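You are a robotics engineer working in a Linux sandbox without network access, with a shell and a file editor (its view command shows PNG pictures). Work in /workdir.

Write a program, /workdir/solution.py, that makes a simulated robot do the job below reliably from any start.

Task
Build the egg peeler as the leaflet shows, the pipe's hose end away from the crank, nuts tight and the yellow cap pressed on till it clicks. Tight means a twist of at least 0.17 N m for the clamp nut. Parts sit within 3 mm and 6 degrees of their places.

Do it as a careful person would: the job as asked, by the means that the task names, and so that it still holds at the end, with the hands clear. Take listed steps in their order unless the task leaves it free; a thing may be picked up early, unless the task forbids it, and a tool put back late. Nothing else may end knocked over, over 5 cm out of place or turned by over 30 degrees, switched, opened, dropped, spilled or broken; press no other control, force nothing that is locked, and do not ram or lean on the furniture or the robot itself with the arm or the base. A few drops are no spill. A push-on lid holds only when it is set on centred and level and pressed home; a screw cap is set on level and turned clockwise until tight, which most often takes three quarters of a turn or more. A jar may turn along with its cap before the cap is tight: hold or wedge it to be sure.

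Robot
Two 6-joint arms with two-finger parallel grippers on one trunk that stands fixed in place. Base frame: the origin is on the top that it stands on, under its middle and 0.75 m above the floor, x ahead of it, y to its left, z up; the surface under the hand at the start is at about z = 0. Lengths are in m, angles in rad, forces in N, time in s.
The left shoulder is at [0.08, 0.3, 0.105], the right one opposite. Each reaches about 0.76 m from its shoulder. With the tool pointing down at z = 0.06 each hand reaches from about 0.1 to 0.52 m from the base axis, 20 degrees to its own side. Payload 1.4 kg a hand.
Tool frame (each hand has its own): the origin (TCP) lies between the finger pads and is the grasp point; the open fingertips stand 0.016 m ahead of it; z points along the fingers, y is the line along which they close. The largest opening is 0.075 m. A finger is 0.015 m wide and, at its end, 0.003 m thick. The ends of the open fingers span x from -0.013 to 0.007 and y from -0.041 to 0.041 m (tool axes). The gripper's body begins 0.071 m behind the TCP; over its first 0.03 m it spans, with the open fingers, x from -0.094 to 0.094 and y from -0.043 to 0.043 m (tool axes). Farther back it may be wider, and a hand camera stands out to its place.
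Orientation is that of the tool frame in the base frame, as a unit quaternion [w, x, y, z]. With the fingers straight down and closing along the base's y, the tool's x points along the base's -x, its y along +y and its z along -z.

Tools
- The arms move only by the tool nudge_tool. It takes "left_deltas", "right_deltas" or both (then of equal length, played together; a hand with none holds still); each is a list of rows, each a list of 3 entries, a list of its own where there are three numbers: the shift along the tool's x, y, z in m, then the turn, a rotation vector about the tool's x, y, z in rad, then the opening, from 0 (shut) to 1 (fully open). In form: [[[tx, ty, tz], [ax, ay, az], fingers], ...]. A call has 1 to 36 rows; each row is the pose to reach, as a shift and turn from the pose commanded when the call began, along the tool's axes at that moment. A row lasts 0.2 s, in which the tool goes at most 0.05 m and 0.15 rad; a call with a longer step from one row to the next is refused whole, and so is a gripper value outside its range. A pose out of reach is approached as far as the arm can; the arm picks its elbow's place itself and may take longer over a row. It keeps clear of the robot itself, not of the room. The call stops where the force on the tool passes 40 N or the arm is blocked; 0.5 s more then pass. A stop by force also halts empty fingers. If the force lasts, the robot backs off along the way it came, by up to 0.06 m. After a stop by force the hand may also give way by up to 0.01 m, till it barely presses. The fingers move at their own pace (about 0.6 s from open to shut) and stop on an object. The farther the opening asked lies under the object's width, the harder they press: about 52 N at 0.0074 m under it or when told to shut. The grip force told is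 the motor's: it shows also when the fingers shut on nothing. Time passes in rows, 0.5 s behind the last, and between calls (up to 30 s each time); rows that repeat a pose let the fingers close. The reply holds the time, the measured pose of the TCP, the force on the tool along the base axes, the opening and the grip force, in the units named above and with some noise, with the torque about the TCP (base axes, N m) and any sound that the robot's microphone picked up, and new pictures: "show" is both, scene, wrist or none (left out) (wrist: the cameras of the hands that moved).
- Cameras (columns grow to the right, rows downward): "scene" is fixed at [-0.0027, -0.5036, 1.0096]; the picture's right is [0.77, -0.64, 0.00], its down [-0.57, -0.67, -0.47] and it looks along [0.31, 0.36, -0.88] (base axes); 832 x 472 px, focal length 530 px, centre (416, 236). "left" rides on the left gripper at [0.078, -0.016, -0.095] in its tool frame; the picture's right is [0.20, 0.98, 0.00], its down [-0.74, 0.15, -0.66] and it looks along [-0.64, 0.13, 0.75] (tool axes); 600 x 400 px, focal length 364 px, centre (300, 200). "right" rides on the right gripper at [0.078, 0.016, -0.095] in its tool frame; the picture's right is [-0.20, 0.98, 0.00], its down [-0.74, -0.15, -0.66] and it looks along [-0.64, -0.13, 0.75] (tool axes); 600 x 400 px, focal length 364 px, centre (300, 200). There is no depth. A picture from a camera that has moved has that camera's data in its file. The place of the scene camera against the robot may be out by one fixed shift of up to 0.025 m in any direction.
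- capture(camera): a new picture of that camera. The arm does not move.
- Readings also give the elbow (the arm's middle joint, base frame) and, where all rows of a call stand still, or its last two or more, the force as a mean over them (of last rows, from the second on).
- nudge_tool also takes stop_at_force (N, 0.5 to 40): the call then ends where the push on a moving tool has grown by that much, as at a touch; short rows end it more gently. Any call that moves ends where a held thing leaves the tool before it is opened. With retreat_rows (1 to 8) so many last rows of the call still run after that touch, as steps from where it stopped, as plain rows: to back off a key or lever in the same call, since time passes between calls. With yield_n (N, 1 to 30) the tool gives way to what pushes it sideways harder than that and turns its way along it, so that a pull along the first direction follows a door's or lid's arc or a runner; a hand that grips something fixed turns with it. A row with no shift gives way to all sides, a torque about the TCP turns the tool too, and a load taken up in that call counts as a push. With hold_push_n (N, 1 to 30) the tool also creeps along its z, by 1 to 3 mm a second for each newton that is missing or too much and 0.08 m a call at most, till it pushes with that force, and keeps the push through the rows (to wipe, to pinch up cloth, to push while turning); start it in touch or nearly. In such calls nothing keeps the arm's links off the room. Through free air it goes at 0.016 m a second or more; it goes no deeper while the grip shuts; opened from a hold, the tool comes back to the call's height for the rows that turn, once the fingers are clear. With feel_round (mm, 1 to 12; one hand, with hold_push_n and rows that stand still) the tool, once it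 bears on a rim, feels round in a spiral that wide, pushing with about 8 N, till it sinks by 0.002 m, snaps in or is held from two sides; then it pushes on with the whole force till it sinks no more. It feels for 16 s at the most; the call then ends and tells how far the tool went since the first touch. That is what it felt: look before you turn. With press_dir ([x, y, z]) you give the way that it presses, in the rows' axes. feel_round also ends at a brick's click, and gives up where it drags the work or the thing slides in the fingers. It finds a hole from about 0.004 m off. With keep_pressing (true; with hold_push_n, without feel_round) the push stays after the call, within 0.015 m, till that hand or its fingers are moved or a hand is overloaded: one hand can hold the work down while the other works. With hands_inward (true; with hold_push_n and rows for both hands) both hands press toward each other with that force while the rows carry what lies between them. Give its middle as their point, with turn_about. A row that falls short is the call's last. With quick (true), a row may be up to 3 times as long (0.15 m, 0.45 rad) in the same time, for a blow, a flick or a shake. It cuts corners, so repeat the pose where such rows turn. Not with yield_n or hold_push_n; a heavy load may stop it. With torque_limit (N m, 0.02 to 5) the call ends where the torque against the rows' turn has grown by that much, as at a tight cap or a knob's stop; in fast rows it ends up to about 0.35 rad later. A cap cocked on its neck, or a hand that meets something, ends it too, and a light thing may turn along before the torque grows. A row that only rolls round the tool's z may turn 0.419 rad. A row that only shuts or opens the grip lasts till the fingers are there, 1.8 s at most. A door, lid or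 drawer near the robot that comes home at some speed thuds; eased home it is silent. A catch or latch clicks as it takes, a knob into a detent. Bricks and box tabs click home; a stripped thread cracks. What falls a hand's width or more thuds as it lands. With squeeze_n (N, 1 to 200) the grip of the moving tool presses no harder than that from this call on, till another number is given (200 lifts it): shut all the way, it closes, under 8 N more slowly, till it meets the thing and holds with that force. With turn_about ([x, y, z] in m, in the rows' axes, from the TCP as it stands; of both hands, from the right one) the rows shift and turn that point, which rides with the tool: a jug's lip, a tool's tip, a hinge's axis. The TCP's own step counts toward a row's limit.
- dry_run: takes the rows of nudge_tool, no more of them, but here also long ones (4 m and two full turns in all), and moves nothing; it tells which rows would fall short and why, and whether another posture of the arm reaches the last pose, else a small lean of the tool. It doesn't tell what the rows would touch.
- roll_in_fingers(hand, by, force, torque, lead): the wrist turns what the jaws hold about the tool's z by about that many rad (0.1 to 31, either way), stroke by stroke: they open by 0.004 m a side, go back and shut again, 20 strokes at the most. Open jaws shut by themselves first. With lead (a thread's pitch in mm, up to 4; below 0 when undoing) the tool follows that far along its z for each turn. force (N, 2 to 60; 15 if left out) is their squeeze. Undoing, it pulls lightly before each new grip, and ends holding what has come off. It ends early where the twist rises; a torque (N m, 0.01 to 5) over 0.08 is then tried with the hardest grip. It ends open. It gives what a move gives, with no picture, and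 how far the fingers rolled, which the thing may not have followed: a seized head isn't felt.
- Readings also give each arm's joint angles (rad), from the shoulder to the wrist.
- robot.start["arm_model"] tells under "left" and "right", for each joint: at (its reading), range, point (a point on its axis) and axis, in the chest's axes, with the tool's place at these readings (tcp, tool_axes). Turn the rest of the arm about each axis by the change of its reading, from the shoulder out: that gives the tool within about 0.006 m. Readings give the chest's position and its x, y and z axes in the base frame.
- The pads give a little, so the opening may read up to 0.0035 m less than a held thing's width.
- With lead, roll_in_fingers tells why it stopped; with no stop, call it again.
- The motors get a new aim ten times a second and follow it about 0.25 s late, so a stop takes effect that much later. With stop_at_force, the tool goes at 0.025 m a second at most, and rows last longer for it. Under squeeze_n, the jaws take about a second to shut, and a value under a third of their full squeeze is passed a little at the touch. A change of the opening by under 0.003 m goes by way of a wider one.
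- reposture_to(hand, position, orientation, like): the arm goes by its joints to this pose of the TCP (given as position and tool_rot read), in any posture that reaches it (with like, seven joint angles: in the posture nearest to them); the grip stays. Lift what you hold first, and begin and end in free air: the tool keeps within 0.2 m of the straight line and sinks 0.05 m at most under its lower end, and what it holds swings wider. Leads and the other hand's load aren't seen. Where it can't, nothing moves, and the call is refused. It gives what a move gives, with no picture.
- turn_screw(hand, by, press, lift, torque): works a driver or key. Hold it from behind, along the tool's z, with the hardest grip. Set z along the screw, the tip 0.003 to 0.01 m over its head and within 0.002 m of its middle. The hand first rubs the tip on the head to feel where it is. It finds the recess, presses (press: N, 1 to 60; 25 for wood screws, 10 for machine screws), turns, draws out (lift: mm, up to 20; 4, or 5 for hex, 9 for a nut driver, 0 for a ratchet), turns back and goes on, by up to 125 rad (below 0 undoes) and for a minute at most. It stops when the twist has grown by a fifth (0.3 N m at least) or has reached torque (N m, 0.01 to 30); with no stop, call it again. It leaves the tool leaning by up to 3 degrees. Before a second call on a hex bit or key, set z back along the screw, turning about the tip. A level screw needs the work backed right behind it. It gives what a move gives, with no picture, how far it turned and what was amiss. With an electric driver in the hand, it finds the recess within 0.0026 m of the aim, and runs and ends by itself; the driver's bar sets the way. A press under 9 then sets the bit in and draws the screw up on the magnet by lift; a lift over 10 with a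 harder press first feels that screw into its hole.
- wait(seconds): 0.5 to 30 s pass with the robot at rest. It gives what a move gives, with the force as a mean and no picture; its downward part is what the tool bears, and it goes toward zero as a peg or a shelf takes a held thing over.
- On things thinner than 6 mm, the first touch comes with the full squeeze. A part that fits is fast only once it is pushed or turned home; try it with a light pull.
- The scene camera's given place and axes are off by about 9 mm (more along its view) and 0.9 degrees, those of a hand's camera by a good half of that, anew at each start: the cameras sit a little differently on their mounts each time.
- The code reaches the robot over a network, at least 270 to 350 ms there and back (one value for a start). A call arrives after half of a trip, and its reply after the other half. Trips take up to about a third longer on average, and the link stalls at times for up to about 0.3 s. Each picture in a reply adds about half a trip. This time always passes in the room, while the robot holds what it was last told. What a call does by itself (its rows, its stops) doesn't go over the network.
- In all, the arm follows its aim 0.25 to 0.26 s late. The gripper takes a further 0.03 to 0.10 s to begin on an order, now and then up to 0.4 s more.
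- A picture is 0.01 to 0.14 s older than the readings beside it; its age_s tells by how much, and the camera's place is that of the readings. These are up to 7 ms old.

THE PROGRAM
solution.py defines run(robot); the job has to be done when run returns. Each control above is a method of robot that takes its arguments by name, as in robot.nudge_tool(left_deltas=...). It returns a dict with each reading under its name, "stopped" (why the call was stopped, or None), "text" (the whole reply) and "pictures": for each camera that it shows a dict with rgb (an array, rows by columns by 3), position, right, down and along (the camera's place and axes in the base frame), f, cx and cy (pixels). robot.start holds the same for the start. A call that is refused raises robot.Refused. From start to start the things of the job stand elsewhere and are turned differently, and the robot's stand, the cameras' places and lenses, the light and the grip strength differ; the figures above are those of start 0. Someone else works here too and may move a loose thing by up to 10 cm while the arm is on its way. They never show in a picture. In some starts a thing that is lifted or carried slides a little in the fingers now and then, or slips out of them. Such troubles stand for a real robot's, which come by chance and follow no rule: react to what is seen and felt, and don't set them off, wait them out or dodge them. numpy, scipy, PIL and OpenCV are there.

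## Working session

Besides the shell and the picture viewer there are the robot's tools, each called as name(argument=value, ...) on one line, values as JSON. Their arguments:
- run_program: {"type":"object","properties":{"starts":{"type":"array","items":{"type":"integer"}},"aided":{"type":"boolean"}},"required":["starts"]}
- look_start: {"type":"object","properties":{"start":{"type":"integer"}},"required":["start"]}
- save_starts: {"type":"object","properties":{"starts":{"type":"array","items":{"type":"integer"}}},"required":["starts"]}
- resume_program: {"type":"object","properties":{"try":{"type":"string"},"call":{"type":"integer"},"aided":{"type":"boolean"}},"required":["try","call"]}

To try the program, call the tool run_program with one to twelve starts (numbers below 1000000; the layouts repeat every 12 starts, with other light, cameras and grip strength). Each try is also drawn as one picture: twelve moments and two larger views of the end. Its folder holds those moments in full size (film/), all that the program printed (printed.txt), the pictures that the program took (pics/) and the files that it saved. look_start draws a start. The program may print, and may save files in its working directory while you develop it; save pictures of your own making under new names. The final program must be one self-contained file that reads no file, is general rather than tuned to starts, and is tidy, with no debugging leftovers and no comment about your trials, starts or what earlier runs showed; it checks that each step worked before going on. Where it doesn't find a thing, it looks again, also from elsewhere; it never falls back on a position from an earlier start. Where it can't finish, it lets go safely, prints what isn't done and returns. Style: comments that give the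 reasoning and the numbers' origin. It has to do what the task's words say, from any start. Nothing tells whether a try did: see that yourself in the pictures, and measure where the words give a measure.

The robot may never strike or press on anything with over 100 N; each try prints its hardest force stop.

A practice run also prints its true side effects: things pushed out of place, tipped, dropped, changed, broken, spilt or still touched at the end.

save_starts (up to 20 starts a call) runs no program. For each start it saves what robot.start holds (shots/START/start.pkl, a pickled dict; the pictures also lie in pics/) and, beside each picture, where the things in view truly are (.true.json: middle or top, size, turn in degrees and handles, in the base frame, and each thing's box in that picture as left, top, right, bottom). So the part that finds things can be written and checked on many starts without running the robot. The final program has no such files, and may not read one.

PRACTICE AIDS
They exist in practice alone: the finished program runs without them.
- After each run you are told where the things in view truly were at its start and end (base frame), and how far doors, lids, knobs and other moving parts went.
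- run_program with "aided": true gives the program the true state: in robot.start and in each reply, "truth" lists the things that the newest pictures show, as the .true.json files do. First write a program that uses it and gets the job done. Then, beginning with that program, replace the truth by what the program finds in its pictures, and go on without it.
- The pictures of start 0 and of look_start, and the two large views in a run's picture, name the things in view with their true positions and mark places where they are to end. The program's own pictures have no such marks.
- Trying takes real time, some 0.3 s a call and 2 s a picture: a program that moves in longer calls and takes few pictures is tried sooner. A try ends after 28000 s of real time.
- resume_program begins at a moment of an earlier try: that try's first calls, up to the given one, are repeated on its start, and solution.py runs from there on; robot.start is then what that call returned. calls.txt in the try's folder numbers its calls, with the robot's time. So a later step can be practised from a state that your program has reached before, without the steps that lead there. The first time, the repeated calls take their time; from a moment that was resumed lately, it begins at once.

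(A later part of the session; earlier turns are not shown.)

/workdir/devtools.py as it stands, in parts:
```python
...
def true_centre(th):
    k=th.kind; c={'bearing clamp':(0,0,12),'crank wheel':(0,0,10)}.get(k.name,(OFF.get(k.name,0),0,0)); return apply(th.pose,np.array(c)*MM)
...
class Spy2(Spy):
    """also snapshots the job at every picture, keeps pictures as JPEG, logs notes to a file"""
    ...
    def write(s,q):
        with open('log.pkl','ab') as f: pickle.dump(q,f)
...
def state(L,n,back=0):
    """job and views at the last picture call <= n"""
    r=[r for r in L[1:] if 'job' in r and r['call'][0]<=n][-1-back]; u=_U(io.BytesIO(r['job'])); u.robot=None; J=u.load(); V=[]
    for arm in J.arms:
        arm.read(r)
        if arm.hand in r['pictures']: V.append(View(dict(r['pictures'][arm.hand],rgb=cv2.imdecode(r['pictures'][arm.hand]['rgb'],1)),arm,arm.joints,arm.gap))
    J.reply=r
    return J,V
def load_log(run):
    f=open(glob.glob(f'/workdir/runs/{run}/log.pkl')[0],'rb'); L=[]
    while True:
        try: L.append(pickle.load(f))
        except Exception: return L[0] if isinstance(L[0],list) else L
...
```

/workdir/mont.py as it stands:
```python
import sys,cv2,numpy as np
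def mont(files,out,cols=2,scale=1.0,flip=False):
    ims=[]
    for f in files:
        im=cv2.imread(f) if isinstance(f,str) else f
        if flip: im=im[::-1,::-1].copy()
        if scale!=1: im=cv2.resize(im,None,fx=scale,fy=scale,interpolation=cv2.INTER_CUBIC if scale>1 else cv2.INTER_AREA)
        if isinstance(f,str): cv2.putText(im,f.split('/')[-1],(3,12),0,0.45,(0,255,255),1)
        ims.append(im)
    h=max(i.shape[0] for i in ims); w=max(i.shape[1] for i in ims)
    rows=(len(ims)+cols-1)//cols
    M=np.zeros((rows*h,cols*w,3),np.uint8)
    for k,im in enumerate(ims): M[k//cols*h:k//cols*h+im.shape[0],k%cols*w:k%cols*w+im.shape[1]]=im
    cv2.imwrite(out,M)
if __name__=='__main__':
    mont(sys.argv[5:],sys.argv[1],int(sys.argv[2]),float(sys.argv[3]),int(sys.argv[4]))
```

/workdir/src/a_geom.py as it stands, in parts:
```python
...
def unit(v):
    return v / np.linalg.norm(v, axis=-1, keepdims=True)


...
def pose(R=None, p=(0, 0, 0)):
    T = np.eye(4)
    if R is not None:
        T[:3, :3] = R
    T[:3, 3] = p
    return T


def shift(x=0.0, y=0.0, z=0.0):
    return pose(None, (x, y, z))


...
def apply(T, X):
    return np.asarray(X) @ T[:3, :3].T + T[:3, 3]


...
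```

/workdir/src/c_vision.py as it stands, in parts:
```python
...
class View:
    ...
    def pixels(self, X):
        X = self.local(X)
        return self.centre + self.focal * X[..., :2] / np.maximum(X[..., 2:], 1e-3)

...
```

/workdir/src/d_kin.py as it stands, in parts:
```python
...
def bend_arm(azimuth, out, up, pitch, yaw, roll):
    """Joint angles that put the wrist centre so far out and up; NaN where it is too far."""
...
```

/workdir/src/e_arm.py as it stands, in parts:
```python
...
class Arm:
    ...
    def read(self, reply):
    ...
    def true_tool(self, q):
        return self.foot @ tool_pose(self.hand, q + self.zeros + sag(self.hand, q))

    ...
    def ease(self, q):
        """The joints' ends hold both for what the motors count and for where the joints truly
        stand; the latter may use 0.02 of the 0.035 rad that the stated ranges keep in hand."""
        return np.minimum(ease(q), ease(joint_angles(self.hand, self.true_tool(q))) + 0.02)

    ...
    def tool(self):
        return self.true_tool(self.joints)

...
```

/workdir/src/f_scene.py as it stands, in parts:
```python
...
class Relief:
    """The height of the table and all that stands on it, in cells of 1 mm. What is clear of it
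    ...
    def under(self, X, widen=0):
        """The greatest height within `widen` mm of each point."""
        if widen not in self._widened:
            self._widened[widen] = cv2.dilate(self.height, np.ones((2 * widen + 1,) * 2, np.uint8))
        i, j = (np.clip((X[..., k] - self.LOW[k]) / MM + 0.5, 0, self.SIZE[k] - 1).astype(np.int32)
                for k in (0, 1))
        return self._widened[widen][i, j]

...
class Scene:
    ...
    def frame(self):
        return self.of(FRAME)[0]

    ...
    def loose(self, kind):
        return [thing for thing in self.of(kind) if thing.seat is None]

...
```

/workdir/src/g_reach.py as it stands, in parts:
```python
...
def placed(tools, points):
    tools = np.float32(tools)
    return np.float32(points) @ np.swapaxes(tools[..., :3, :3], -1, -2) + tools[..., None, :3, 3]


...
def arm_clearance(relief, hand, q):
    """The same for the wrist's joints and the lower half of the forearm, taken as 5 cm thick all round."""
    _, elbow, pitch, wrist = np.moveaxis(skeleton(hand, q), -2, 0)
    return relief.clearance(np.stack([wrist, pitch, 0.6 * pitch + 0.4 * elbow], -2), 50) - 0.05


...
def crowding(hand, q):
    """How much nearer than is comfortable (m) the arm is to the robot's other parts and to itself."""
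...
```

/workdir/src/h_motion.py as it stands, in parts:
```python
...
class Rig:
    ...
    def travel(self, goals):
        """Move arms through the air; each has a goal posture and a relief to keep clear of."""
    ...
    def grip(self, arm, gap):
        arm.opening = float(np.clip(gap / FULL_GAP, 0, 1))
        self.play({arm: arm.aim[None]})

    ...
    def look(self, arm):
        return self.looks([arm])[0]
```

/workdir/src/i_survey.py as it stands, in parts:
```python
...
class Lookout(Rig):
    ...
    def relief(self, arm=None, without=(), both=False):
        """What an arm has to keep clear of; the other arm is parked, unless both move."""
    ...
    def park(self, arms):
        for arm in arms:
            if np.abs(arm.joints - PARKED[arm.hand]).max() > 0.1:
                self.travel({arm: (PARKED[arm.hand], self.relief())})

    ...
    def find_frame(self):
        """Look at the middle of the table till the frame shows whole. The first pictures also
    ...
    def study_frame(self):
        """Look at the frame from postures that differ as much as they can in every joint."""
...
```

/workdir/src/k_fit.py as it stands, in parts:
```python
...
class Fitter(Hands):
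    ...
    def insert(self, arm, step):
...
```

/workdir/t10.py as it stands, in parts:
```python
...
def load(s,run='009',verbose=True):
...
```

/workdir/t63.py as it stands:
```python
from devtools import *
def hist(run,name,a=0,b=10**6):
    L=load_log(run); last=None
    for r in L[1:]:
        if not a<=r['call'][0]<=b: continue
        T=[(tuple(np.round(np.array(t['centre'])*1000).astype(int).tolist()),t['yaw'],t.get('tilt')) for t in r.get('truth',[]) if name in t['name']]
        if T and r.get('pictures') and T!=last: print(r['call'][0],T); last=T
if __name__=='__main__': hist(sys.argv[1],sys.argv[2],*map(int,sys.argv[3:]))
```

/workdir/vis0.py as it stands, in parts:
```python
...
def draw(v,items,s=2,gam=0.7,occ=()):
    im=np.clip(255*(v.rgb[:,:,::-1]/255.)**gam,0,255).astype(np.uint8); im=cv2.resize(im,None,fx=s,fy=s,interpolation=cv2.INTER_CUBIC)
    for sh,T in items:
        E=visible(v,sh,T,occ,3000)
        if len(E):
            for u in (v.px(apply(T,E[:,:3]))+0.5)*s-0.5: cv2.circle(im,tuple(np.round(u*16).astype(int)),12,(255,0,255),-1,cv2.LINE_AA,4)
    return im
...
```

```bash
cd /workdir; cat > t66.py <<'E'
from devtools import *
import re
rows=[]
for run in sorted(os.path.basename(d) for a in sys.argv[1:] for d in glob.glob(f'runs/{a}*')):
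    L=load_log(run); notes=open(f'runs/{run}/notes.txt').read().split('\n'); ev=[]; seen=True
    fr=[t for r in L[1:] for t in r.get('truth',[]) if 'frame' in t['name']]
    for l in notes:
        m=re.match(r'(\d+) \d+ +(.*)',l)
        if not m: continue
        n,s=int(m[1]),m[2]; vec=lambda:np.array([float(x) for x in re.findall(r'\[(.*?)\]',s)[0].split()])
        if s.startswith(('seated','SET','TROUBLE')): ev=[]
        if s.startswith('PICK'): seen=False
        if s.startswith('see '):
            J,V=state(L,n); k=[k for k in PARTS if k.name in s][0]; c=J.scene.loose(k)
            if c: th=min(c,key=lambda t:np.linalg.norm(t.place-V[0].tool[:3,3])); ev.append(('s',th.pose[:3,0],vec()[:3]))
        if s.startswith('gap'): J,V=state(L,n); Tg=V[0].tool
        if s.startswith('load') and float(s.split()[1])>0.3: ev.append(('l',None,vec()[:3]))
        if s.startswith('frame'): ev.append(('f',None,vec()[:3]))
        if s.startswith(('off','down')) and not seen:
            seen=True
            J,V=state(L,n+(9 if s.startswith('off') else 1)); arm=V[0].arm
            if not arm.load or arm.load.kind.radius<0.065: continue
            T=V[0].tool@arm.hold; th=copy.copy(arm.load); th.pose=T; c=true_centre(th)
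            tr=[t for t in J.reply.get('truth',[]) if t['name']==th.kind.name]; f=[t for t in J.reply.get('truth',[]) if 'frame' in t['name']] or fr[-1:]
            if not tr: continue
            t=min(tr,key=lambda t:np.linalg.norm(c-t['centre'])); f=f[0]
            Ft=shift(*f['centre'][:2]); Fb=J.scene.frame.pose
            e=T[:3,0]@((np.array(t['centre'])-Ft[:3,3])-(c-Fb[:3,3]))*1000
            s_=[round(float(a@b),1) for k,a,b in ev if k=='s']; l_=sum(arm.hold[:3,0]@b for k,a,b in ev if k=='l'); f_=sum(T[:3,0]@b for k,a,b in ev if k=='f')
            if th.kind is CLAMP: continue
            print(run[-10:],n,f'{th.kind.name.split()[-1]:7} err {e:5.1f} see {s_} load {l_:.1f} frame {f_:.1f} dir {arm.hold[0,0]:.1f}| err w/o load {e+l_:5.1f} w/o all {e+l_+sum(s_):5.1f} w/o 2nd {e+l_+sum(s_[1:]):5.1f} | w/o all, frame {e+l_+sum(s_)-f_:5.1f}')
            rows.append((e,e+l_,e+l_+sum(s_),e+l_+sum(s_[1:]),e+l_+sum(s_)-f_,e+sum(s_)))
R=np.array(rows); print(np.median(np.abs(R),0),np.percentile(np.abs(R),85,axis=0))
E
python t66.py 029 027
```

```text
027_start0 57 pan     err  -0.8 see [0.1, 1.3] load 0.7 frame 0.1 dir -1.0| err w/o load  -0.2 w/o all   1.2 w/o 2nd   1.1 | w/o all, frame   1.2
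027_start0 178 roller  err   3.0 see [-2.9, 3.1] load -0.4 frame 0.7 dir 1.0| err w/o load   2.6 w/o all   2.8 w/o 2nd   5.7 | w/o all, frame   2.0
027_start0 319 roller  err   0.5 see [7.9, 2.8] load -2.1 frame -1.4 dir 1.0| err w/o load  -1.6 w/o all   9.1 w/o 2nd   1.2 | w/o all, frame  10.5
027_start0 437 roller  err   0.5 see [4.4, -1.9] load -2.5 frame 1.6 dir 1.0| err w/o load  -2.0 w/o all   0.5 w/o 2nd  -3.9 | w/o all, frame  -1.1
027_start0 691 guard   err  -1.8 see [0.6, 1.5] load 0.7 frame 1.5 dir -0.9| err w/o load  -1.2 w/o all   0.9 w/o 2nd   0.3 | w/o all, frame  -0.6
027_start0 836 guard   err  -1.7 see [-3.2, 2.3] load 1.9 frame -1.1 dir -0.9| err w/o load   0.2 w/o all  -0.7 w/o 2nd   2.5 | w/o all, frame   0.4
027_start0 995 guard   err   3.2 see [0.7, -0.4] load -0.1 frame 1.2 dir 0.9| err w/o load   3.1 w/o all   3.4 w/o 2nd   2.7 | w/o all, frame   2.3
027_start0 1165 guard   err   0.9 see [5.5, 0.4] load -0.6 frame -0.2 dir 1.0| err w/o load   0.2 w/o all   6.1 w/o 2nd   0.6 | w/o all, frame   6.3
027_start0 1328 guard   err   2.0 see [-0.3, 1.7] load -3.9 frame -0.2 dir 0.9| err w/o load  -1.9 w/o all  -0.5 w/o 2nd  -0.2 | w/o all, frame  -0.3
027_start0 1495 guard   err   3.5 see [-1.0, -3.2] load -2.6 frame 0.1 dir 0.9| err w/o load   0.9 w/o all  -3.3 w/o 2nd  -2.3 | w/o all, frame  -3.3
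027_start0 1658 guard   err   1.5 see [1.8, -1.6] load 0.1 frame 0.1 dir 1.0| err w/o load   1.6 w/o all   1.8 w/o 2nd   0.0 | w/o all, frame   1.8
027_start0 1837 guard   err  11.5 see [-4.3, -0.0] load 5.4 frame 1.2 dir -0.9| err w/o load  16.9 w/o all  12.6 w/o 2nd  16.9 | w/o all, frame  11.3
027_start0 1918 guard   err  11.6 see [0.6, -0.0] load 0.4 frame 3.7 dir -0.9| err w/o load  12.0 w/o all  12.6 w/o 2nd  12.0 | w/o all, frame   8.9
027_start0 2047 guard   err  12.0 see [1.0, -0.1] load 0.2 frame 0.1 dir -0.9| err w/o load  12.2 w/o all  13.1 w/o 2nd  12.1 | w/o all, frame  13.0
027_start0 2225 guard   err  -0.3 see [-0.5, -1.3] load -1.2 frame -0.1 dir -1.0| err w/o load  -1.5 w/o all  -3.3 w/o 2nd  -2.8 | w/o all, frame  -3.2
027_start2 58 pan     err   0.3 see [-1.5, -1.0] load 2.6 frame -0.1 dir -1.0| err w/o load   2.9 w/o all   0.4 w/o 2nd   1.9 | w/o all, frame   0.5
027_start2 152 roller  err  -1.4 see [-3.8, 4.7] load -0.5 frame -1.0 dir -1.0| err w/o load  -2.0 w/o all  -1.1 w/o 2nd   2.7 | w/o all, frame  -0.1
027_start2 187 roller  err   3.7 see [-1.9, -0.4] load -0.8 frame 0.5 dir 0.9| err w/o load   2.9 w/o all   0.6 w/o 2nd   2.5 | w/o all, frame   0.1
027_start2 462 guard   err   4.8 see [1.8, -4.4] load -0.8 frame -0.3 dir 0.9| err w/o load   4.0 w/o all   1.4 w/o 2nd  -0.4 | w/o all, frame   1.7
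027_start2 611 guard   err   4.0 see [4.1, -1.8] load -4.1 frame 0.1 dir 0.9| err w/o load  -0.1 w/o all   2.2 w/o 2nd  -1.9 | w/o all, frame   2.2
027_start2 766 guard   err  -2.2 see [0.6, 1.0] load 1.0 frame -0.3 dir -0.8| err w/o load  -1.2 w/o all   0.4 w/o 2nd  -0.2 | w/o all, frame   0.7
027_start2 849 guard   err  -2.6 see [1.0, -1.0] load -0.2 frame 0.4 dir -0.8| err w/o load  -2.7 w/o all  -2.7 w/o 2nd  -3.7 | w/o all, frame  -3.2
027_start2 967 guard   err   3.5 see [4.4, -3.3] load -0.2 frame 0.2 dir 0.9| err w/o load   3.3 w/o all   4.4 w/o 2nd  -0.0 | w/o all, frame   4.2
027_start2 1114 guard   err  -4.0 see [0.1, -0.1] load -2.5 frame -1.0 dir -0.9| err w/o load  -6.5 w/o all  -6.5 w/o 2nd  -6.6 | w/o all, frame  -5.5
027_start2 1231 guard   err  -1.0 see [1.5, -0.3] load 0.5 frame 1.1 dir -1.0| err w/o load  -0.5 w/o all   0.7 w/o 2nd  -0.8 | w/o all, frame  -0.4
027_start2 1369 pipe    err  -0.3 see [0.6, -0.2, -2.4, 3.4] load 0.8 frame -0.6 dir 1.0| err w/o load   0.5 w/o all   1.9 w/o 2nd   1.3 | w/o all, frame   2.5
027_start6 85 pan     err   2.0 see [-1.5, -0.3] load 1.2 frame 0.1 dir 1.0| err w/o load   3.2 w/o all   1.4 w/o 2nd   2.9 | w/o all, frame   1.4
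027_start9 57 pan     err  -2.8 see [-1.2, 2.6] load -0.1 frame 0.0 dir -1.0| err w/o load  -2.9 w/o all  -1.5 w/o 2nd  -0.3 | w/o all, frame  -1.5
027_start9 234 roller  err  -0.4 see [1.5, -1.2] load -1.0 frame -2.2 dir -1.0| err w/o load  -1.4 w/o all  -1.1 w/o 2nd  -2.6 | w/o all, frame   1.1
027_start9 269 roller  err   0.2 see [-1.6, 0.0] load 1.0 frame 0.4 dir 1.0| err w/o load   1.1 w/o all  -0.5 w/o 2nd   1.1 | w/o all, frame  -0.8
029_start1 52 pan     err   0.3 see [-1.0, 0.7] load 1.3 frame 0.2 dir -1.0| err w/o load   1.6 w/o all   1.3 w/o 2nd   2.3 | w/o all, frame   1.1
029_start1 212 roller  err  -2.2 see [3.4, -1.5] load -1.7 frame -1.0 dir -1.0| err w/o load  -3.9 w/o all  -2.0 w/o 2nd  -5.4 | w/o all, frame  -1.0
029_start1 605 guard   err   2.5 see [-1.8, -0.0] load -0.1 frame 0.7 dir 1.0| err w/o load   2.4 w/o all   0.6 w/o 2nd   2.4 | w/o all, frame  -0.1
029_start1 642 guard   err  -1.9 see [1.3, 2.4] load 0.1 frame 1.2 dir -0.9| err w/o load  -1.8 w/o all   1.9 w/o 2nd   0.6 | w/o all, frame   0.7
029_start1 909 pipe    err   1.1 see [-1.8, 0.8, 1.3, 1.1] load -3.3 frame 1.2 dir -0.9| err w/o load  -2.2 w/o all  -0.8 w/o 2nd   1.0 | w/o all, frame  -2.0
029_start4 85 pan     err  -0.3 see [2.0, -1.2] load -1.9 frame -2.3 dir 1.0| err w/o load  -2.3 w/o all  -1.5 w/o 2nd  -3.5 | w/o all, frame   0.8
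029_start4 222 roller  err  -1.6 see [-2.9, -0.9] load 1.8 frame 0.1 dir 0.9| err w/o load   0.2 w/o all  -3.6 w/o 2nd  -0.7 | w/o all, frame  -3.8
029_start7 51 pan     err  -0.9 see [-1.3, -1.3] load 2.3 frame -0.1 dir -1.0| err w/o load   1.4 w/o all  -1.2 w/o 2nd   0.1 | w/o all, frame  -1.1
029_start7 142 roller  err   2.1 see [-3.4, 1.3] load 1.7 frame 0.6 dir 1.0| err w/o load   3.9 w/o all   1.8 w/o 2nd   5.2 | w/o all, frame   1.2
029_start7 422 guard   err   2.4 see [1.4, -1.2] load -0.1 frame -1.0 dir 0.9| err w/o load   2.3 w/o all   2.5 w/o 2nd   1.1 | w/o all, frame   3.6
029_start7 493 guard   err  -1.4 see [1.7, 0.9] load 0.2 frame -0.3 dir 1.0| err w/o load  -1.3 w/o all   1.3 w/o 2nd  -0.4 | w/o all, frame   1.6
029_start7 566 guard   err  -3.3 see [-0.5, 0.9] load -0.1 frame -0.3 dir 1.0| err w/o load  -3.4 w/o all  -3.0 w/o 2nd  -2.5 | w/o all, frame  -2.7
029_start7 714 pipe    err   1.6 see [0.7, -0.5, -1.4, -1.8] load 1.2 frame -0.1 dir 1.0| err w/o load   2.8 w/o all  -0.2 w/o 2nd  -0.9 | w/o all, frame  -0.1
029_start9 64 pan     err  -1.9 see [-1.8, 3.0] load -0.2 frame -0.2 dir -1.0| err w/o load  -2.1 w/o all  -0.9 w/o 2nd   0.9 | w/o all, frame  -0.7
029_start9 164 roller  err  -1.9 see [1.2, -1.6] load -0.6 frame -2.2 dir -1.0| err w/o load  -2.5 w/o all  -2.9 w/o 2nd  -4.1 | w/o all, frame  -0.7
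029_start9 543 guard   err   1.8 see [-1.6, -1.0] load -0.5 frame -0.1 dir 0.9| err w/o load   1.2 w/o all  -1.4 w/o 2nd   0.2 | w/o all, frame  -1.3
029_start9 580 guard   err   2.1 see [-1.6, -0.8] load -0.1 frame -0.3 dir 0.9| err w/o load   2.0 w/o all  -0.4 w/o 2nd   1.2 | w/o all, frame  -0.0
029_start9 704 pipe    err   7.9 see [-0.8, -0.1, -3.6, -4.2] load -1.2 frame 0.4 dir -1.0| err w/o load   6.7 w/o all  -2.0 w/o 2nd  -1.2 | w/o all, frame  -2.4
[1.89 2.05 1.47 1.57 1.33 1.76] [3.71 3.84 3.61 4.08 3.75 4.56]
```

```bash
cd /workdir; cat > p.sh <<'E'
#!/bin/bash
awk -v a=$2 -v b=$3 '$1>=a && $1<=b' /workdir/runs/$1/notes.txt | cut -c1-${4:-150}; echo
E
chmod +x p.sh; ./p.sh 029_start1 227 265; ./p.sh 029_start1 290 324; ./p.sh 029_start1 356 410;  ./p.sh 029_start1 660 700; python t63.py 029_start1 "bearing clamp" 280 410
```

```text
227 556  see idle roller left 0.78 0.63 [-2.0 -3.4 0.4 -1.5 -0.1 0.2]
227 556 PICK idle roller left 7.49 [407.9 323.4 24.5] [-18.6 1.8 6.9] [-0.4 -6.6 -7.5] False
230 560  see idle roller left 0.74 0.82 [0.3 3.1 1.4 0.4 0.0 0.1]
235 568  gap 22.60 24.00 off [-0.1 -0.3 -0.6 0.1 -0.1 0.0]
238 575   load 0.68 0.72 [-1.8 0.3 1.2 -0.0 0.3 -0.0]
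238 575   frame 0.50 0.29 [-0.9 -0.0 0.9 -0.1 0.3 -0.3]
240 578   load 0.68 0.72 [0.1 0.2 0.0 -0.1 0.1 -0.1]
240 578   frame 0.32 0.32 [0.2 0.3 0.0 -0.1 -0.0 0.0]
240 578 TROUBLE the frame is not where it was
248 604   seek frame 0.65 0.67 [0.7 -0.8 -1.2 -0.2 0.1 -0.1]
249 606   load 0.74 0.72 [0.1 0.0 0.2 -0.0 0.2 -0.0]
254 628   load 0.68 0.72 [-0.0 -0.0 -0.0 0.1 0.0 0.1]
256 631   load 0.67 0.72 [0.0 0.0 -0.0 -0.0 -0.0 -0.0]
259 636 SET idle roller [408.2 326.5 25.9] [0.7 -0.2 0.8 0.5 -0.2 -0.2] 
265 645  see idle roller left 0.79 0.66 [0.5 -0.7 4.3 -0.1 -0.0 -0.3]
265 645 PICK idle roller left 7.63 [408.7 325.8 25.3] [-18.6 1.8 6.9] [-0.5 -6.5 -7.6] False

290 696  see bearing clamp right 0.75 0.76 [0.1 0.4 -1.0 0.2 -0.3 0.1]
290 696 PICK bearing clamp right 0.28 [352.5 -305.1 28.1] [0.0 2.7 11.6] [1.7 0.9 -9.8] False
293 700  see bearing clamp right 0.65 0.75 [0.7 -0.6 0.3 0.1 -0.3 -0.1]
296 705  gap 7.10 7.70 off [0.3 -0.3 0.2 -0.0 -0.0 0.0]
300 714   load 0.62 0.66 [8.7 -0.5 31.2 1.0 1.7 -0.1]
300 714   frame 0.70 0.33 [-0.3 0.5 0.0 0.1 0.1 -0.1]
303 719   load 0.67 0.65 [-0.5 -0.2 1.6 -0.3 1.1 0.0]
303 719   frame 0.69 0.34 [0.0 0.2 0.1 -0.0 -0.0 0.1]
307 725    settle [4.9 8.1 1.4 1.9 -1.3 0.2] [7.3 3.5 12.2 14.3 1.6 8.0] [-0.7 -3.4 -0.6] [-1.1 0.6 -1.5] 
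307 725 TROUBLE the hand does not get where it should
310 730   load 0.73 0.64 [-0.2 0.0 0.4 -0.4 0.1 0.1]
313 736   load 0.68 0.64 [0.1 0.2 -0.1 0.3 -0.3 -0.1]
315 739   load 0.69 0.64 [0.1 0.0 -0.0 0.0 0.0 0.1]
318 744 SET bearing clamp [353.2 -305.6 28.4] [-0.8 -0.0 0.2 0.0 -0.1 -0.2] 
324 754  see bearing clamp right 0.64 0.42 [-3.0 -1.3 1.2 0.4 -1.2 -0.3]
324 754 PICK bearing clamp right 1.40 [350.1 -306.9 29.2] [0.0 4.1 9.8] [5.9 3.0 -7.5] False

356 811   frame 0.75 0.11 [-0.1 0.1 -0.5 0.0 0.1 -0.0]
356 811  seated bearing clamp 0.58 0.70 [0.5 0.3 0.5 -0.6 -1.3 0.2]
360 825  see bearing clamp right 0.33 0.52 [2.3 5.9 0.0 2.1 -0.1 3.0]
360 825 TROUBLE the bearing clamp is not where it was
374 888  see bearing clamp right 0.72 0.93 [0.4 2.4 -1.7 0.3 -0.8 -0.0]
374 888 PICK bearing clamp right 9.26 [89.6 -418.2 20.7] [0.0 -3.6 7.4] [0.3 6.4 -7.7] [180.0 -60.0 20.0]
377 898  see bearing clamp right 0.68 0.62 [0.4 0.2 1.0 1.6 -0.5 -0.3]
380 903  gap 7.20 7.70 off [0.5 -0.1 0.8 0.1 -0.1 -0.0]
383 913   load 0.68 0.57 [-0.1 -0.2 -0.6 -0.2 -2.5 0.2]
385 916   load 0.67 0.57 [0.1 -0.2 -0.1 0.1 -0.0 0.5]
388 921 SET bearing clamp [180.0 -60.0 20.0] [0.5 1.0 0.8 0.5 -0.1 0.0] 
395 940  see bearing clamp left 0.59 0.74 [15.3 2.0 4.1 -0.4 -1.1 9.9]
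395 940 PICK bearing clamp left 0.52 [195.3 -58.0 24.1] [0.0 3.2 11.1] [2.2 -2.8 -9.3] False
399 946  see bearing clamp left 0.58 0.75 [4.4 -3.3 -1.6 -0.4 0.0 0.9]
400 948    settle [5.3 1.7 -25.6 2.1 0.2 1.0] [-12.7 2.3 17.3 7.5 -1.4 -3.0] [-2.9 2.1 15.0] [2.3 -0.2 0.6] 
400 948 TROUBLE the hand does not get where it should
406 966  see bearing clamp right 0.72 0.98 [1.2 -4.8 -0.3 1.0 0.0 -1.0]
406 966 PICK bearing clamp right 2.08 [201.0 -66.0 22.2] [-2.7 0.0 7.6] [1.6 1.1 -9.8] False
409 971  see bearing clamp right 0.63 1.00 [1.0 -0.6 0.1 -0.0 0.3 -0.2]

662 1527  see spacer right 0.72 1.00 [-0.5 -0.3 0.0 -1.7 -0.8 0.0]
662 1527 PICK spacer right 0.18 [249.7 -244.3 22.2] [0.7 -2.6 10.6] [-0.4 1.6 -9.9] False
665 1538  see spacer right 0.73 1.00 [0.2 0.4 0.0 1.2 0.3 -0.0]
668 1543  gap 20.90 22.00 off [0.3 -0.1 0.4 0.1 -0.0 -0.0]
671 1549   load 0.65 0.59 [0.5 -0.0 0.2 0.2 0.1 -0.0]
671 1549   frame 0.51 0.41 [-0.7 0.3 0.4 -0.1 -0.2 0.2]
673 1552   load 0.63 0.59 [-0.0 0.0 -0.0 0.1 0.1 -0.0]
673 1552   frame 0.57 0.33 [0.1 0.1 0.2 0.0 -0.1 0.1]
674 1554   off [-0.3 -0.3 -0.5 -0.3 0.1 0.0]
682 1568  down [-0.3 -0.5 6.8 0.3 -0.3 -0.0] [-0.7 -0.7 2.5] 
683 1570   load 0.66 0.43 [0.1 0.0 -0.3 -0.1 0.1 0.0]
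688 1578  down [-0.7 -0.5 6.5 0.2 -0.0 -0.0] [-1.3 -1.0 2.6] 
689 1579   load 0.66 0.42 [-0.1 -0.0 0.3 0.1 -0.1 -0.0]
694 1587  down [-0.6 -0.4 7.3 -0.0 -0.1 -0.0] [-0.5 -0.6 2.8] 
695 1588   load 0.65 0.42 [-0.0 -0.0 0.0 0.0 0.0 -0.0]
700 1596  down [-0.3 -0.8 7.1 0.2 0.1 -0.0] [-1.1 0.4 2.9] 

282 [((352, -307, 40), 117.0, 0), ((90, -423, 32), 176.0, 0)]
300 [((325, -60, 132), 90.0, 5), ((90, -423, 32), 176.0, 0)]
303 [((325, -60, 131), 90.0, 4), ((90, -423, 32), 176.0, 0)]
310 [((321, -60, 153), 89.0, 1), ((90, -423, 32), 176.0, 0)]
313 [((350, -307, 89), 118.0, 0), ((90, -423, 32), 176.0, 0)]
315 [((351, -307, 55), 117.0, 0), ((90, -423, 32), 176.0, 0)]
324 [((351, -307, 40), 117.0, 0), ((90, -423, 32), 176.0, 0)]
333 [((329, 120, 166), 90.0, 2), ((90, -423, 32), 176.0, 0)]
335 [((238, 118, 175), 90.0, 2), ((90, -423, 32), 176.0, 0)]
337 [((327, 121, 136), 90.0, 1), ((90, -423, 32), 176.0, 0)]
342 [((329, 120, 132), 90.0, 1), ((90, -423, 32), 176.0, 0)]
352 [((330, 121, 108), 90.0, 0), ((90, -423, 32), 176.0, 0)]
356 [((331, 121, 108), 90.0, 0), ((90, -423, 32), 176.0, 0)]
383 [((331, 121, 108), 90.0, 0), ((180, -62, 80), -155.0, 4)]
385 [((331, 121, 108), 90.0, 0), ((180, -61, 45), -154.0, 1)]
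395 [((331, 121, 108), 90.0, 0), ((197, -62, 32), -145.0, 0)]
399 [((331, 121, 108), 90.0, 0), ((200, -66, 32), -144.0, 0)]
```

```bash
cd /workdir; python t63.py 029_start1 "spacer" 660 835;  python show.py -s 1 -c 2 029_start1:240 360 395 673 683 828 && echo ok
```

```text
662 [((250, -245, 21), 12.0, 0)]
671 [((317, -120, 152), -4.0, 0)]
673 [((317, -118, 123), -4.0, 1)]
683 [((317, -117, 68), -4.0, 0)]
689 [((317, -117, 67), -4.0, 0)]
695 [((317, -117, 68), -4.0, 0)]
701 [((317, -117, 68), -4.0, 1)]
707 [((316, -118, 68), -4.0, 0)]
712 [((316, -117, 153), -4.0, 0)]
714 [((317, -117, 123), -4.0, 1)]
724 [((317, -117, 67), -4.0, 1)]
730 [((317, -118, 66), -4.0, 1)]
736 [((317, -117, 67), -4.0, 0)]
742 [((317, -118, 67), -5.0, 0)]
748 [((317, -118, 66), -5.0, 1)]
753 [((316, -118, 153), -4.0, 0)]
755 [((316, -118, 123), -4.0, 1)]
765 [((317, -117, 67), -4.0, 1)]
777 [((316, -118, 67), -4.0, 0)]
783 [((317, -117, 68), -4.0, 0)]
789 [((317, -118, 67), -4.0, 1)]
792 [((316, -118, 132), -4.0, 1)]
796 [((250, -244, 71), -169.0, 1)]
798 [((251, -244, 37), -169.0, 1)]
807 [((250, -244, 21), -169.0, 0)]
816 [((316, -119, 153), 130.0, 1)]
818 [((317, -117, 124), 130.0, 1)]
828 [((316, -118, 61), 130.0, 1)]
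832 [((316, -118, 61), 130.0, 0)]
ok
```

View /workdir/v/a.png

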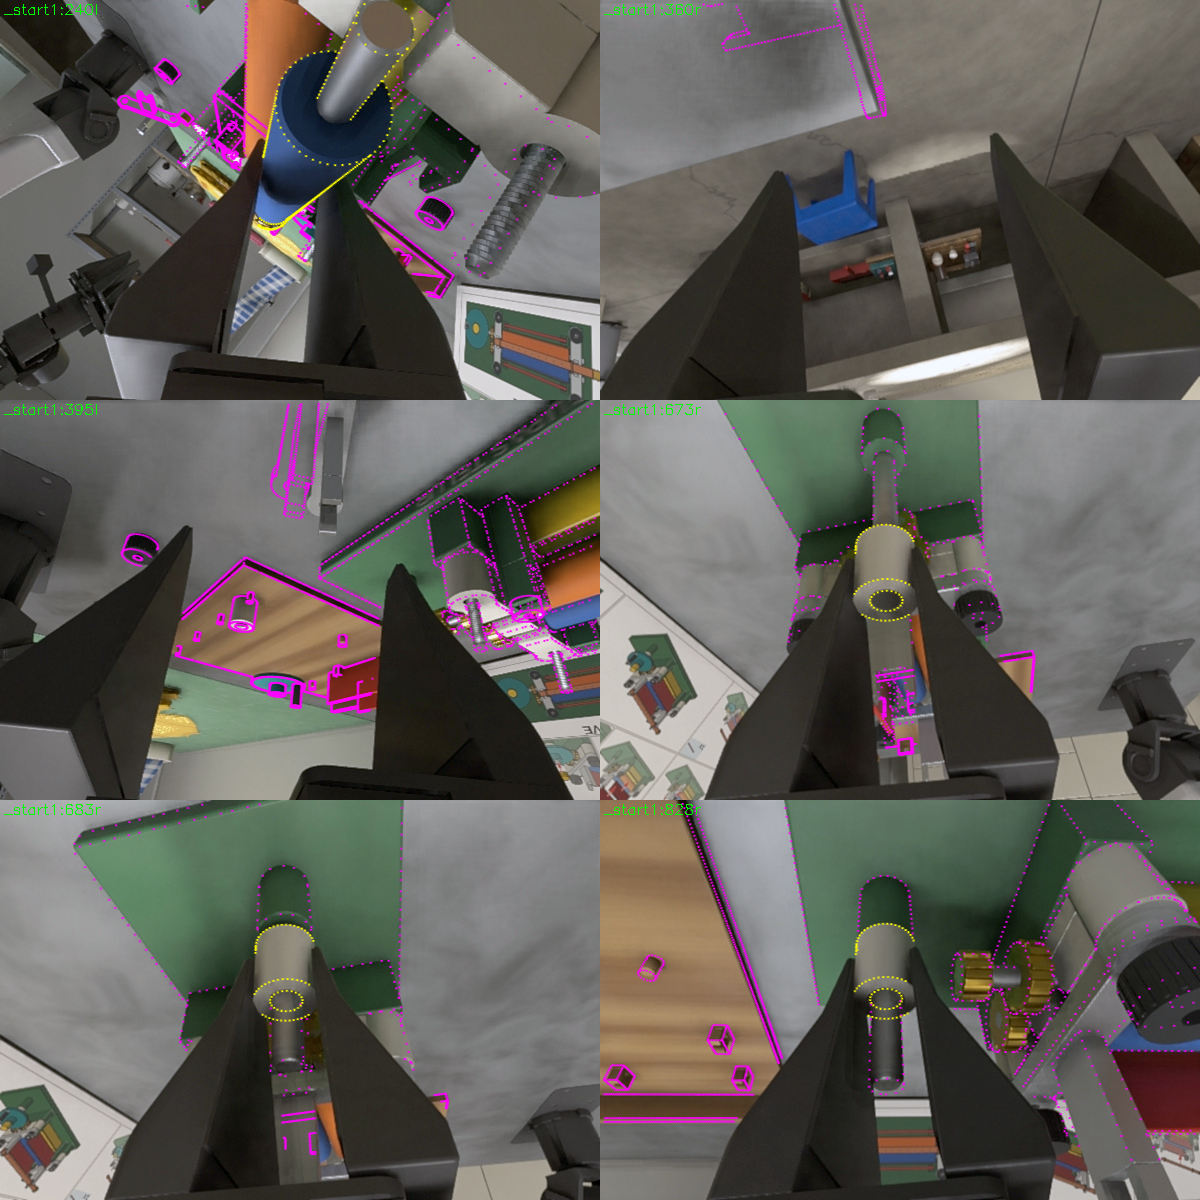

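```bash
cd /workdir; cat > t67.py <<'E'
from devtools import *
def near(run,n,dz=0):
    L=load_log(run); J,V=state(L,n); r=[r for r in L[1:] if r['call'][0]==n and r['call'][1]!='dry_run'][0]
    arm=V[0].arm; arm.read(r); T=shift(z=dz)@arm.tool; F=J.scene.frame.pose
    print(run,n,arm.hand,'tcp in frame',apply(inv(F),T[:3,3])*1000,'x',F[:3,:3].T@T[:3,0],'z',F[:3,:3].T@T[:3,2],'gap',arm.gap,'force',arm.force,'torque',arm.torque, 'tool frame f',T[:3,:3].T@arm.force,'t',T[:3,:3].T@arm.torque)
    g=arm.gap/2; P=np.vstack([(np.vstack([TIP_POINTS,ROOT_POINTS])+[0,g,0])*[1,s,1] for s in BOTH]+[BODY_POINTS])
    X=apply(T,P)
    for th in J.scene.things:
        if th.held: continue
        rel=Relief([(th.shape,th.pose)])
        for w in (0,4,10):
            c=X[:,2]-rel.under(X,w); c[rel.under(X,w)<=0]=9; k=c.argmin()
            if c[k]<0.015: print('  ',th.kind.name,'widen',w,'clear %.1f'%(c[k]*1000),'hand pt',P[k]*1000)
    print('   table %.1f'%(X[:,2].min()*1000), 'arm',arm_clearance(J.relief(),arm.hand,arm.joints))
if __name__=='__main__':
    for a in sys.argv[1:]: run,n=a.split(':'); near(run,int(n))
E
python t67.py 029_start1:682 029_start1:700 029_start4:459 029_start1:400 029_start9:415 029_start9:454
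```

```text
029_start1 682 right tcp in frame [115.91 -13.24  79.17] x [ 0.98 -0.   -0.18] z [-0.18  0.   -0.98] gap 0.0209 force [-0.7 -0.7  2.5] torque [ 0.21 -0.09 -0.03] tool frame f [ 0.22  0.71 -2.58] t [ 0.09 -0.21  0.01]
   frame widen 4 clear 14.0 hand pt [ 6.   13.05 16.3 ]
   frame widen 10 clear -43.4 hand pt [  6.   -13.05  16.3 ]
   drive roller widen 10 clear 10.6 hand pt [-18.5  -10.45   1.  ]
   bearing clamp widen 10 clear 6.3 hand pt [-69.   -10.45 -55.5 ]
   table 62.5 arm 0.09578862174959717
029_start1 700 right tcp in frame [116.21 -13.25  79.36] x [ 0.98 -0.01 -0.18] z [-0.18 -0.01 -0.98] gap 0.0209 force [-1.1  0.4  2.9] torque [ 0.21 -0.07  0.01] tool frame f [-0.93  1.13 -2.76] t [ 0.07 -0.21 -0.02]
   frame widen 4 clear 14.1 hand pt [  6.   -13.05  16.3 ]
   frame widen 10 clear -43.3 hand pt [  6.   -13.05  16.3 ]
   drive roller widen 10 clear 13.7 hand pt [-20.8  -10.45  -1.6 ]
   bearing clamp widen 10 clear 11.9 hand pt [-73.33 -10.45 -60.33]
   table 62.7 arm 0.09593958215343949
029_start4 459 right tcp in frame [-203.86  121.9    31.6 ] x [0.5  0.8  0.33] z [ 0.18  0.27 -0.94] gap 0.0318 force [-0.4  0.   6.1] torque [-0.03 -0.54 -0.06] tool frame f [ 2.38 -0.08 -5.63] t [-0.13 -0.53  0.02]
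   tray widen 0 clear 9.2 hand pt [ -7.  -18.5  14. ]
   tray widen 4 clear 9.2 hand pt [ -7.  -18.5  14. ]
   tray widen 10 clear 9.2 hand pt [ -7.  -18.5  14. ]
   clamp nut widen 4 clear -6.2 hand pt [ -7.  -15.9  14. ]
   clamp nut widen 10 clear -6.3 hand pt [ -7.  -18.5  14. ]
   table 17.2 arm 0.07473548279038193
029_start1 400 left tcp in frame [  54.88 -139.62   77.25] x [-0.75 -0.54 -0.39] z [ 0.32  0.22 -0.92] gap 0.0168 force [-2.9  2.1 15. ] torque [ 0.23 -0.02  0.06] tool frame f [ -2.71  -1.3  -15.13] t [-0.16  0.18  0.  ]
   bearing clamp widen 4 clear -4.4 hand pt [ 2.    8.4  15.73]
   bearing clamp widen 10 clear -6.6 hand pt [ 6.  11.  16.3]
   table 61.7 arm 0.1390200254049987
029_start9 415 right tcp in frame [277.2   56.72  46.88] x [-0.02 -0.93  0.36] z [-0.01 -0.36 -0.93] gap 0.0216 force [-0.2  0.8  5.3] torque [-0.1  -0.31  0.  ] tool frame f [ 2.11  0.81 -4.87] t [ 0.09 -0.31  0.04]
   side guard widen 0 clear 4.1 hand pt [-43.  -15.8 -26.5]
   side guard widen 4 clear 1.1 hand pt [-38.67 -15.47 -21.67]
   side guard widen 10 clear -1.8 hand pt [-34.33 -15.13 -16.83]
   table 30.7 arm 0.08205153856827845
029_start9 454 right tcp in frame [ 48.84  49.68 121.23] x [-0.53 -0.32  0.79] z [-0.69 -0.39 -0.61] gap 0.0216 force [-0.9  0.8  3.6] torque [0.   0.02 0.  ] tool frame f [ 3.55 -0.31 -1.3 ] t [0.01 0.01 0.01]
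   frame widen 10 clear 6.8 hand pt [-13.9 -10.8   6.2]
   table 97.5 arm 0.08648706845850822
```

```bash
cd /workdir; cat >> bench.py <<'E'
def portrait(robot):
    spy=Spy2(robot); lib.note=lambda *a:None; J=spy.job=Job(spy); spy.write({k:v for k,v in robot.start.items() if k!='pictures'})
    J.find_frame(); J.study_frame(); Lf,R=J.arms; J.park(J.arms)
    q0=bend_arm(*np.array([0.75,0.22,0.36,2.2,0,0])); T=R.true_tool(q0); c=apply(T,np.array([-0.02,0,-0.06])); print(T[:3,3],q0)
    q=bend_arm(*np.random.default_rng(0).uniform((-1.2,0.1,0.15,1.2,-1.4,-2),(1.2,0.44,0.52,3.3,1.4,2),(300000,6)).T); q=q[(ease(q)>0.1)&(crowding('left',np.nan_to_num(q))<-0.01)]
    tools=Lf.true_tool(q); X=placed(tools,np.vstack([BODY_POINTS,[0,0,0.02]])); ok=(X[...,1].min(1)>0.06)&(X[...,2].min(1)>0.15)&(X[...,0].max(1)<0.47); q,tools=q[ok],tools[ok]
    C=tools@Lf.mount; loc=np.einsum('nji,nj->ni',C[:,:3,:3],c-C[:,:3,3]); d=unit(c-C[:,:3,3]) if False else (c-C[:,:3,3])/np.linalg.norm(loc,axis=1)[:,None]
    ok=(loc[:,2]>0.2)&(loc[:,2]<0.36)&(np.abs(loc[:,0]/loc[:,2])<0.3)&(np.abs(loc[:,1]/loc[:,2]+0.25)<0.12); q,d=q[ok],d[ok]; print(len(q))
    free=Relief([])
    for want in (np.abs(d@T[:3,2]),d@T[:3,2]):
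        k=want.argmin(); print(d[k]@T[:3,:3]); J.travel({Lf:(q[k],J.relief(None))})
        for roll in (0,-0.8,-1.57,0.8,1.57):
            R.opening=0.3 if roll<=0 else 1.0
            J.travel({R:(q0+[0,0,0,0,0,roll],J.relief(None))}); J.grip(R,R.opening*FULL_GAP); J.look(Lf); print(spy.n,end=' ')
    J.park(J.arms[::-1])
E
cat > solution.py <<'E'
import sys; sys.path.insert(0,'/workdir')
from bench import *
def run(robot): portrait(robot)
E
```

```text
(no output)
```

run_program(starts=[0])

```text
start 0: the program ran to its end; ended at 178 s after 52 calls; force stops 0; side effects: none; picture: runs/030_start0/film.png
truly, at the start (base frame, m): peeler frame middle [0.383, 0.065, 0.053], turned 176.0 degrees; shell pan middle [0.114, 0.478, 0.014], turned -31.0 degrees; bearing block middle [0.278, 0.402, 0.021], turned 6.0 degrees; bearing block middle [0.245, 0.201, 0.018], turned -122.0 degrees; drive roller middle [0.351, 0.334, 0.026], turned -95.0 degrees; idle roller middle [0.407, 0.339, 0.026], turned -95.0 degrees; spray pipe middle [0.463, 0.328, 0.028], turned -95.0 degrees; bearing clamp middle [0.36, -0.087, 0.032], turned -174.0 degrees; side guard middle [0.435, -0.22, 0.031], turned -90.0 degrees; bearing clamp middle [0.351, -0.44, 0.032], turned 102.0 degrees; side guard middle [0.49, -0.22, 0.031], turned -90.0 degrees; spacer middle [0.176, -0.447, 0.013], turned -59.0 degrees; crank wheel middle [0.583, -0.442, 0.02], turned 58.0 degrees; clamp nut middle [0.176, -0.402, 0.007], turned 164.0 degrees; clamp nut middle [0.396, -0.341, 0.015], turned 111.0 degrees; clamp nut middle [0.232, -0.126, 0.011], turned -174.0 degrees
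truly, at the end (base frame, m): peeler frame middle [0.383, 0.065, 0.053], turned 176.0 degrees; shell pan middle [0.114, 0.478, 0.014], turned -31.0 degrees; bearing block middle [0.278, 0.402, 0.021], turned 6.0 degrees; bearing block middle [0.245, 0.201, 0.018], turned -122.0 degrees; drive roller middle [0.351, 0.334, 0.026], turned -95.0 degrees; idle roller middle [0.407, 0.339, 0.026], turned -95.0 degrees; spray pipe middle [0.463, 0.328, 0.028], turned -95.0 degrees; bearing clamp middle [0.36, -0.087, 0.032], turned -174.0 degrees; side guard middle [0.435, -0.22, 0.031], turned -90.0 degrees; bearing clamp middle [0.351, -0.44, 0.032], turned 102.0 degrees; side guard middle [0.49, -0.22, 0.031], turned -90.0 degrees; spacer middle [0.176, -0.447, 0.013], turned -59.0 degrees; crank wheel middle [0.583, -0.442, 0.02], turned 58.0 degrees; clamp nut middle [0.176, -0.402, 0.007], turned 164.0 degrees; clamp nut middle [0.396, -0.341, 0.015], turned 111.0 degrees; clamp nut middle [0.232, -0.126, 0.011], turned -174.0 degrees
[ 0.3  -0.08  0.21] [ 0.75 -0.41  2.    0.62  0.    0.  ]
390
[ 0.37 -0.93  0.  ]
22 25 28 31 34 [ 0.38 -0.44 -0.81]
38 41 44 47 50
```

```bash
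cd /workdir; cat > t68.py <<'E'
from devtools import *
import mont
L=load_log('030_start0'); ims=[]
for n in map(int,sys.argv[1:]):
    J,V=state(L,n); v=V[0]; R=J.arms[1]; T=R.tool; g=R.gap/2; s=2.6
    im=draw(v,[],s,0.6)
    P=np.vstack([(np.vstack([TIP_POINTS,ROOT_POINTS])+[0,g,0])*[1,k,1] for k in BOTH])
    for Q,col in ((P,(0,255,255)),(BODY_POINTS,(255,0,255))):
        for u in (v.pixels(apply(T,Q))+0.5)*s-0.5: cv2.circle(im,tuple(int(x) for x in np.round(u)),2,col,-1)
    c=((v.pixels(apply(T,np.array([-0.01,0,-0.06])))+0.5)*s).astype(int); im=np.pad(im,((400,400),(400,400),(0,0)))
    im=im[c[1]+100:c[1]+700,c[0]+60:c[0]+740][::-1,::-1].copy(); cv2.putText(im,f'{n} {np.round(apply(inv(T),v.eye)*1000)}',(3,14),0,0.5,(0,255,0),1); ims.append(im)
mont.mont(ims,'v/a.png',2)
E
python t68.py 22 25 28 31 34 38 && echo ok
```

```text
ok
```

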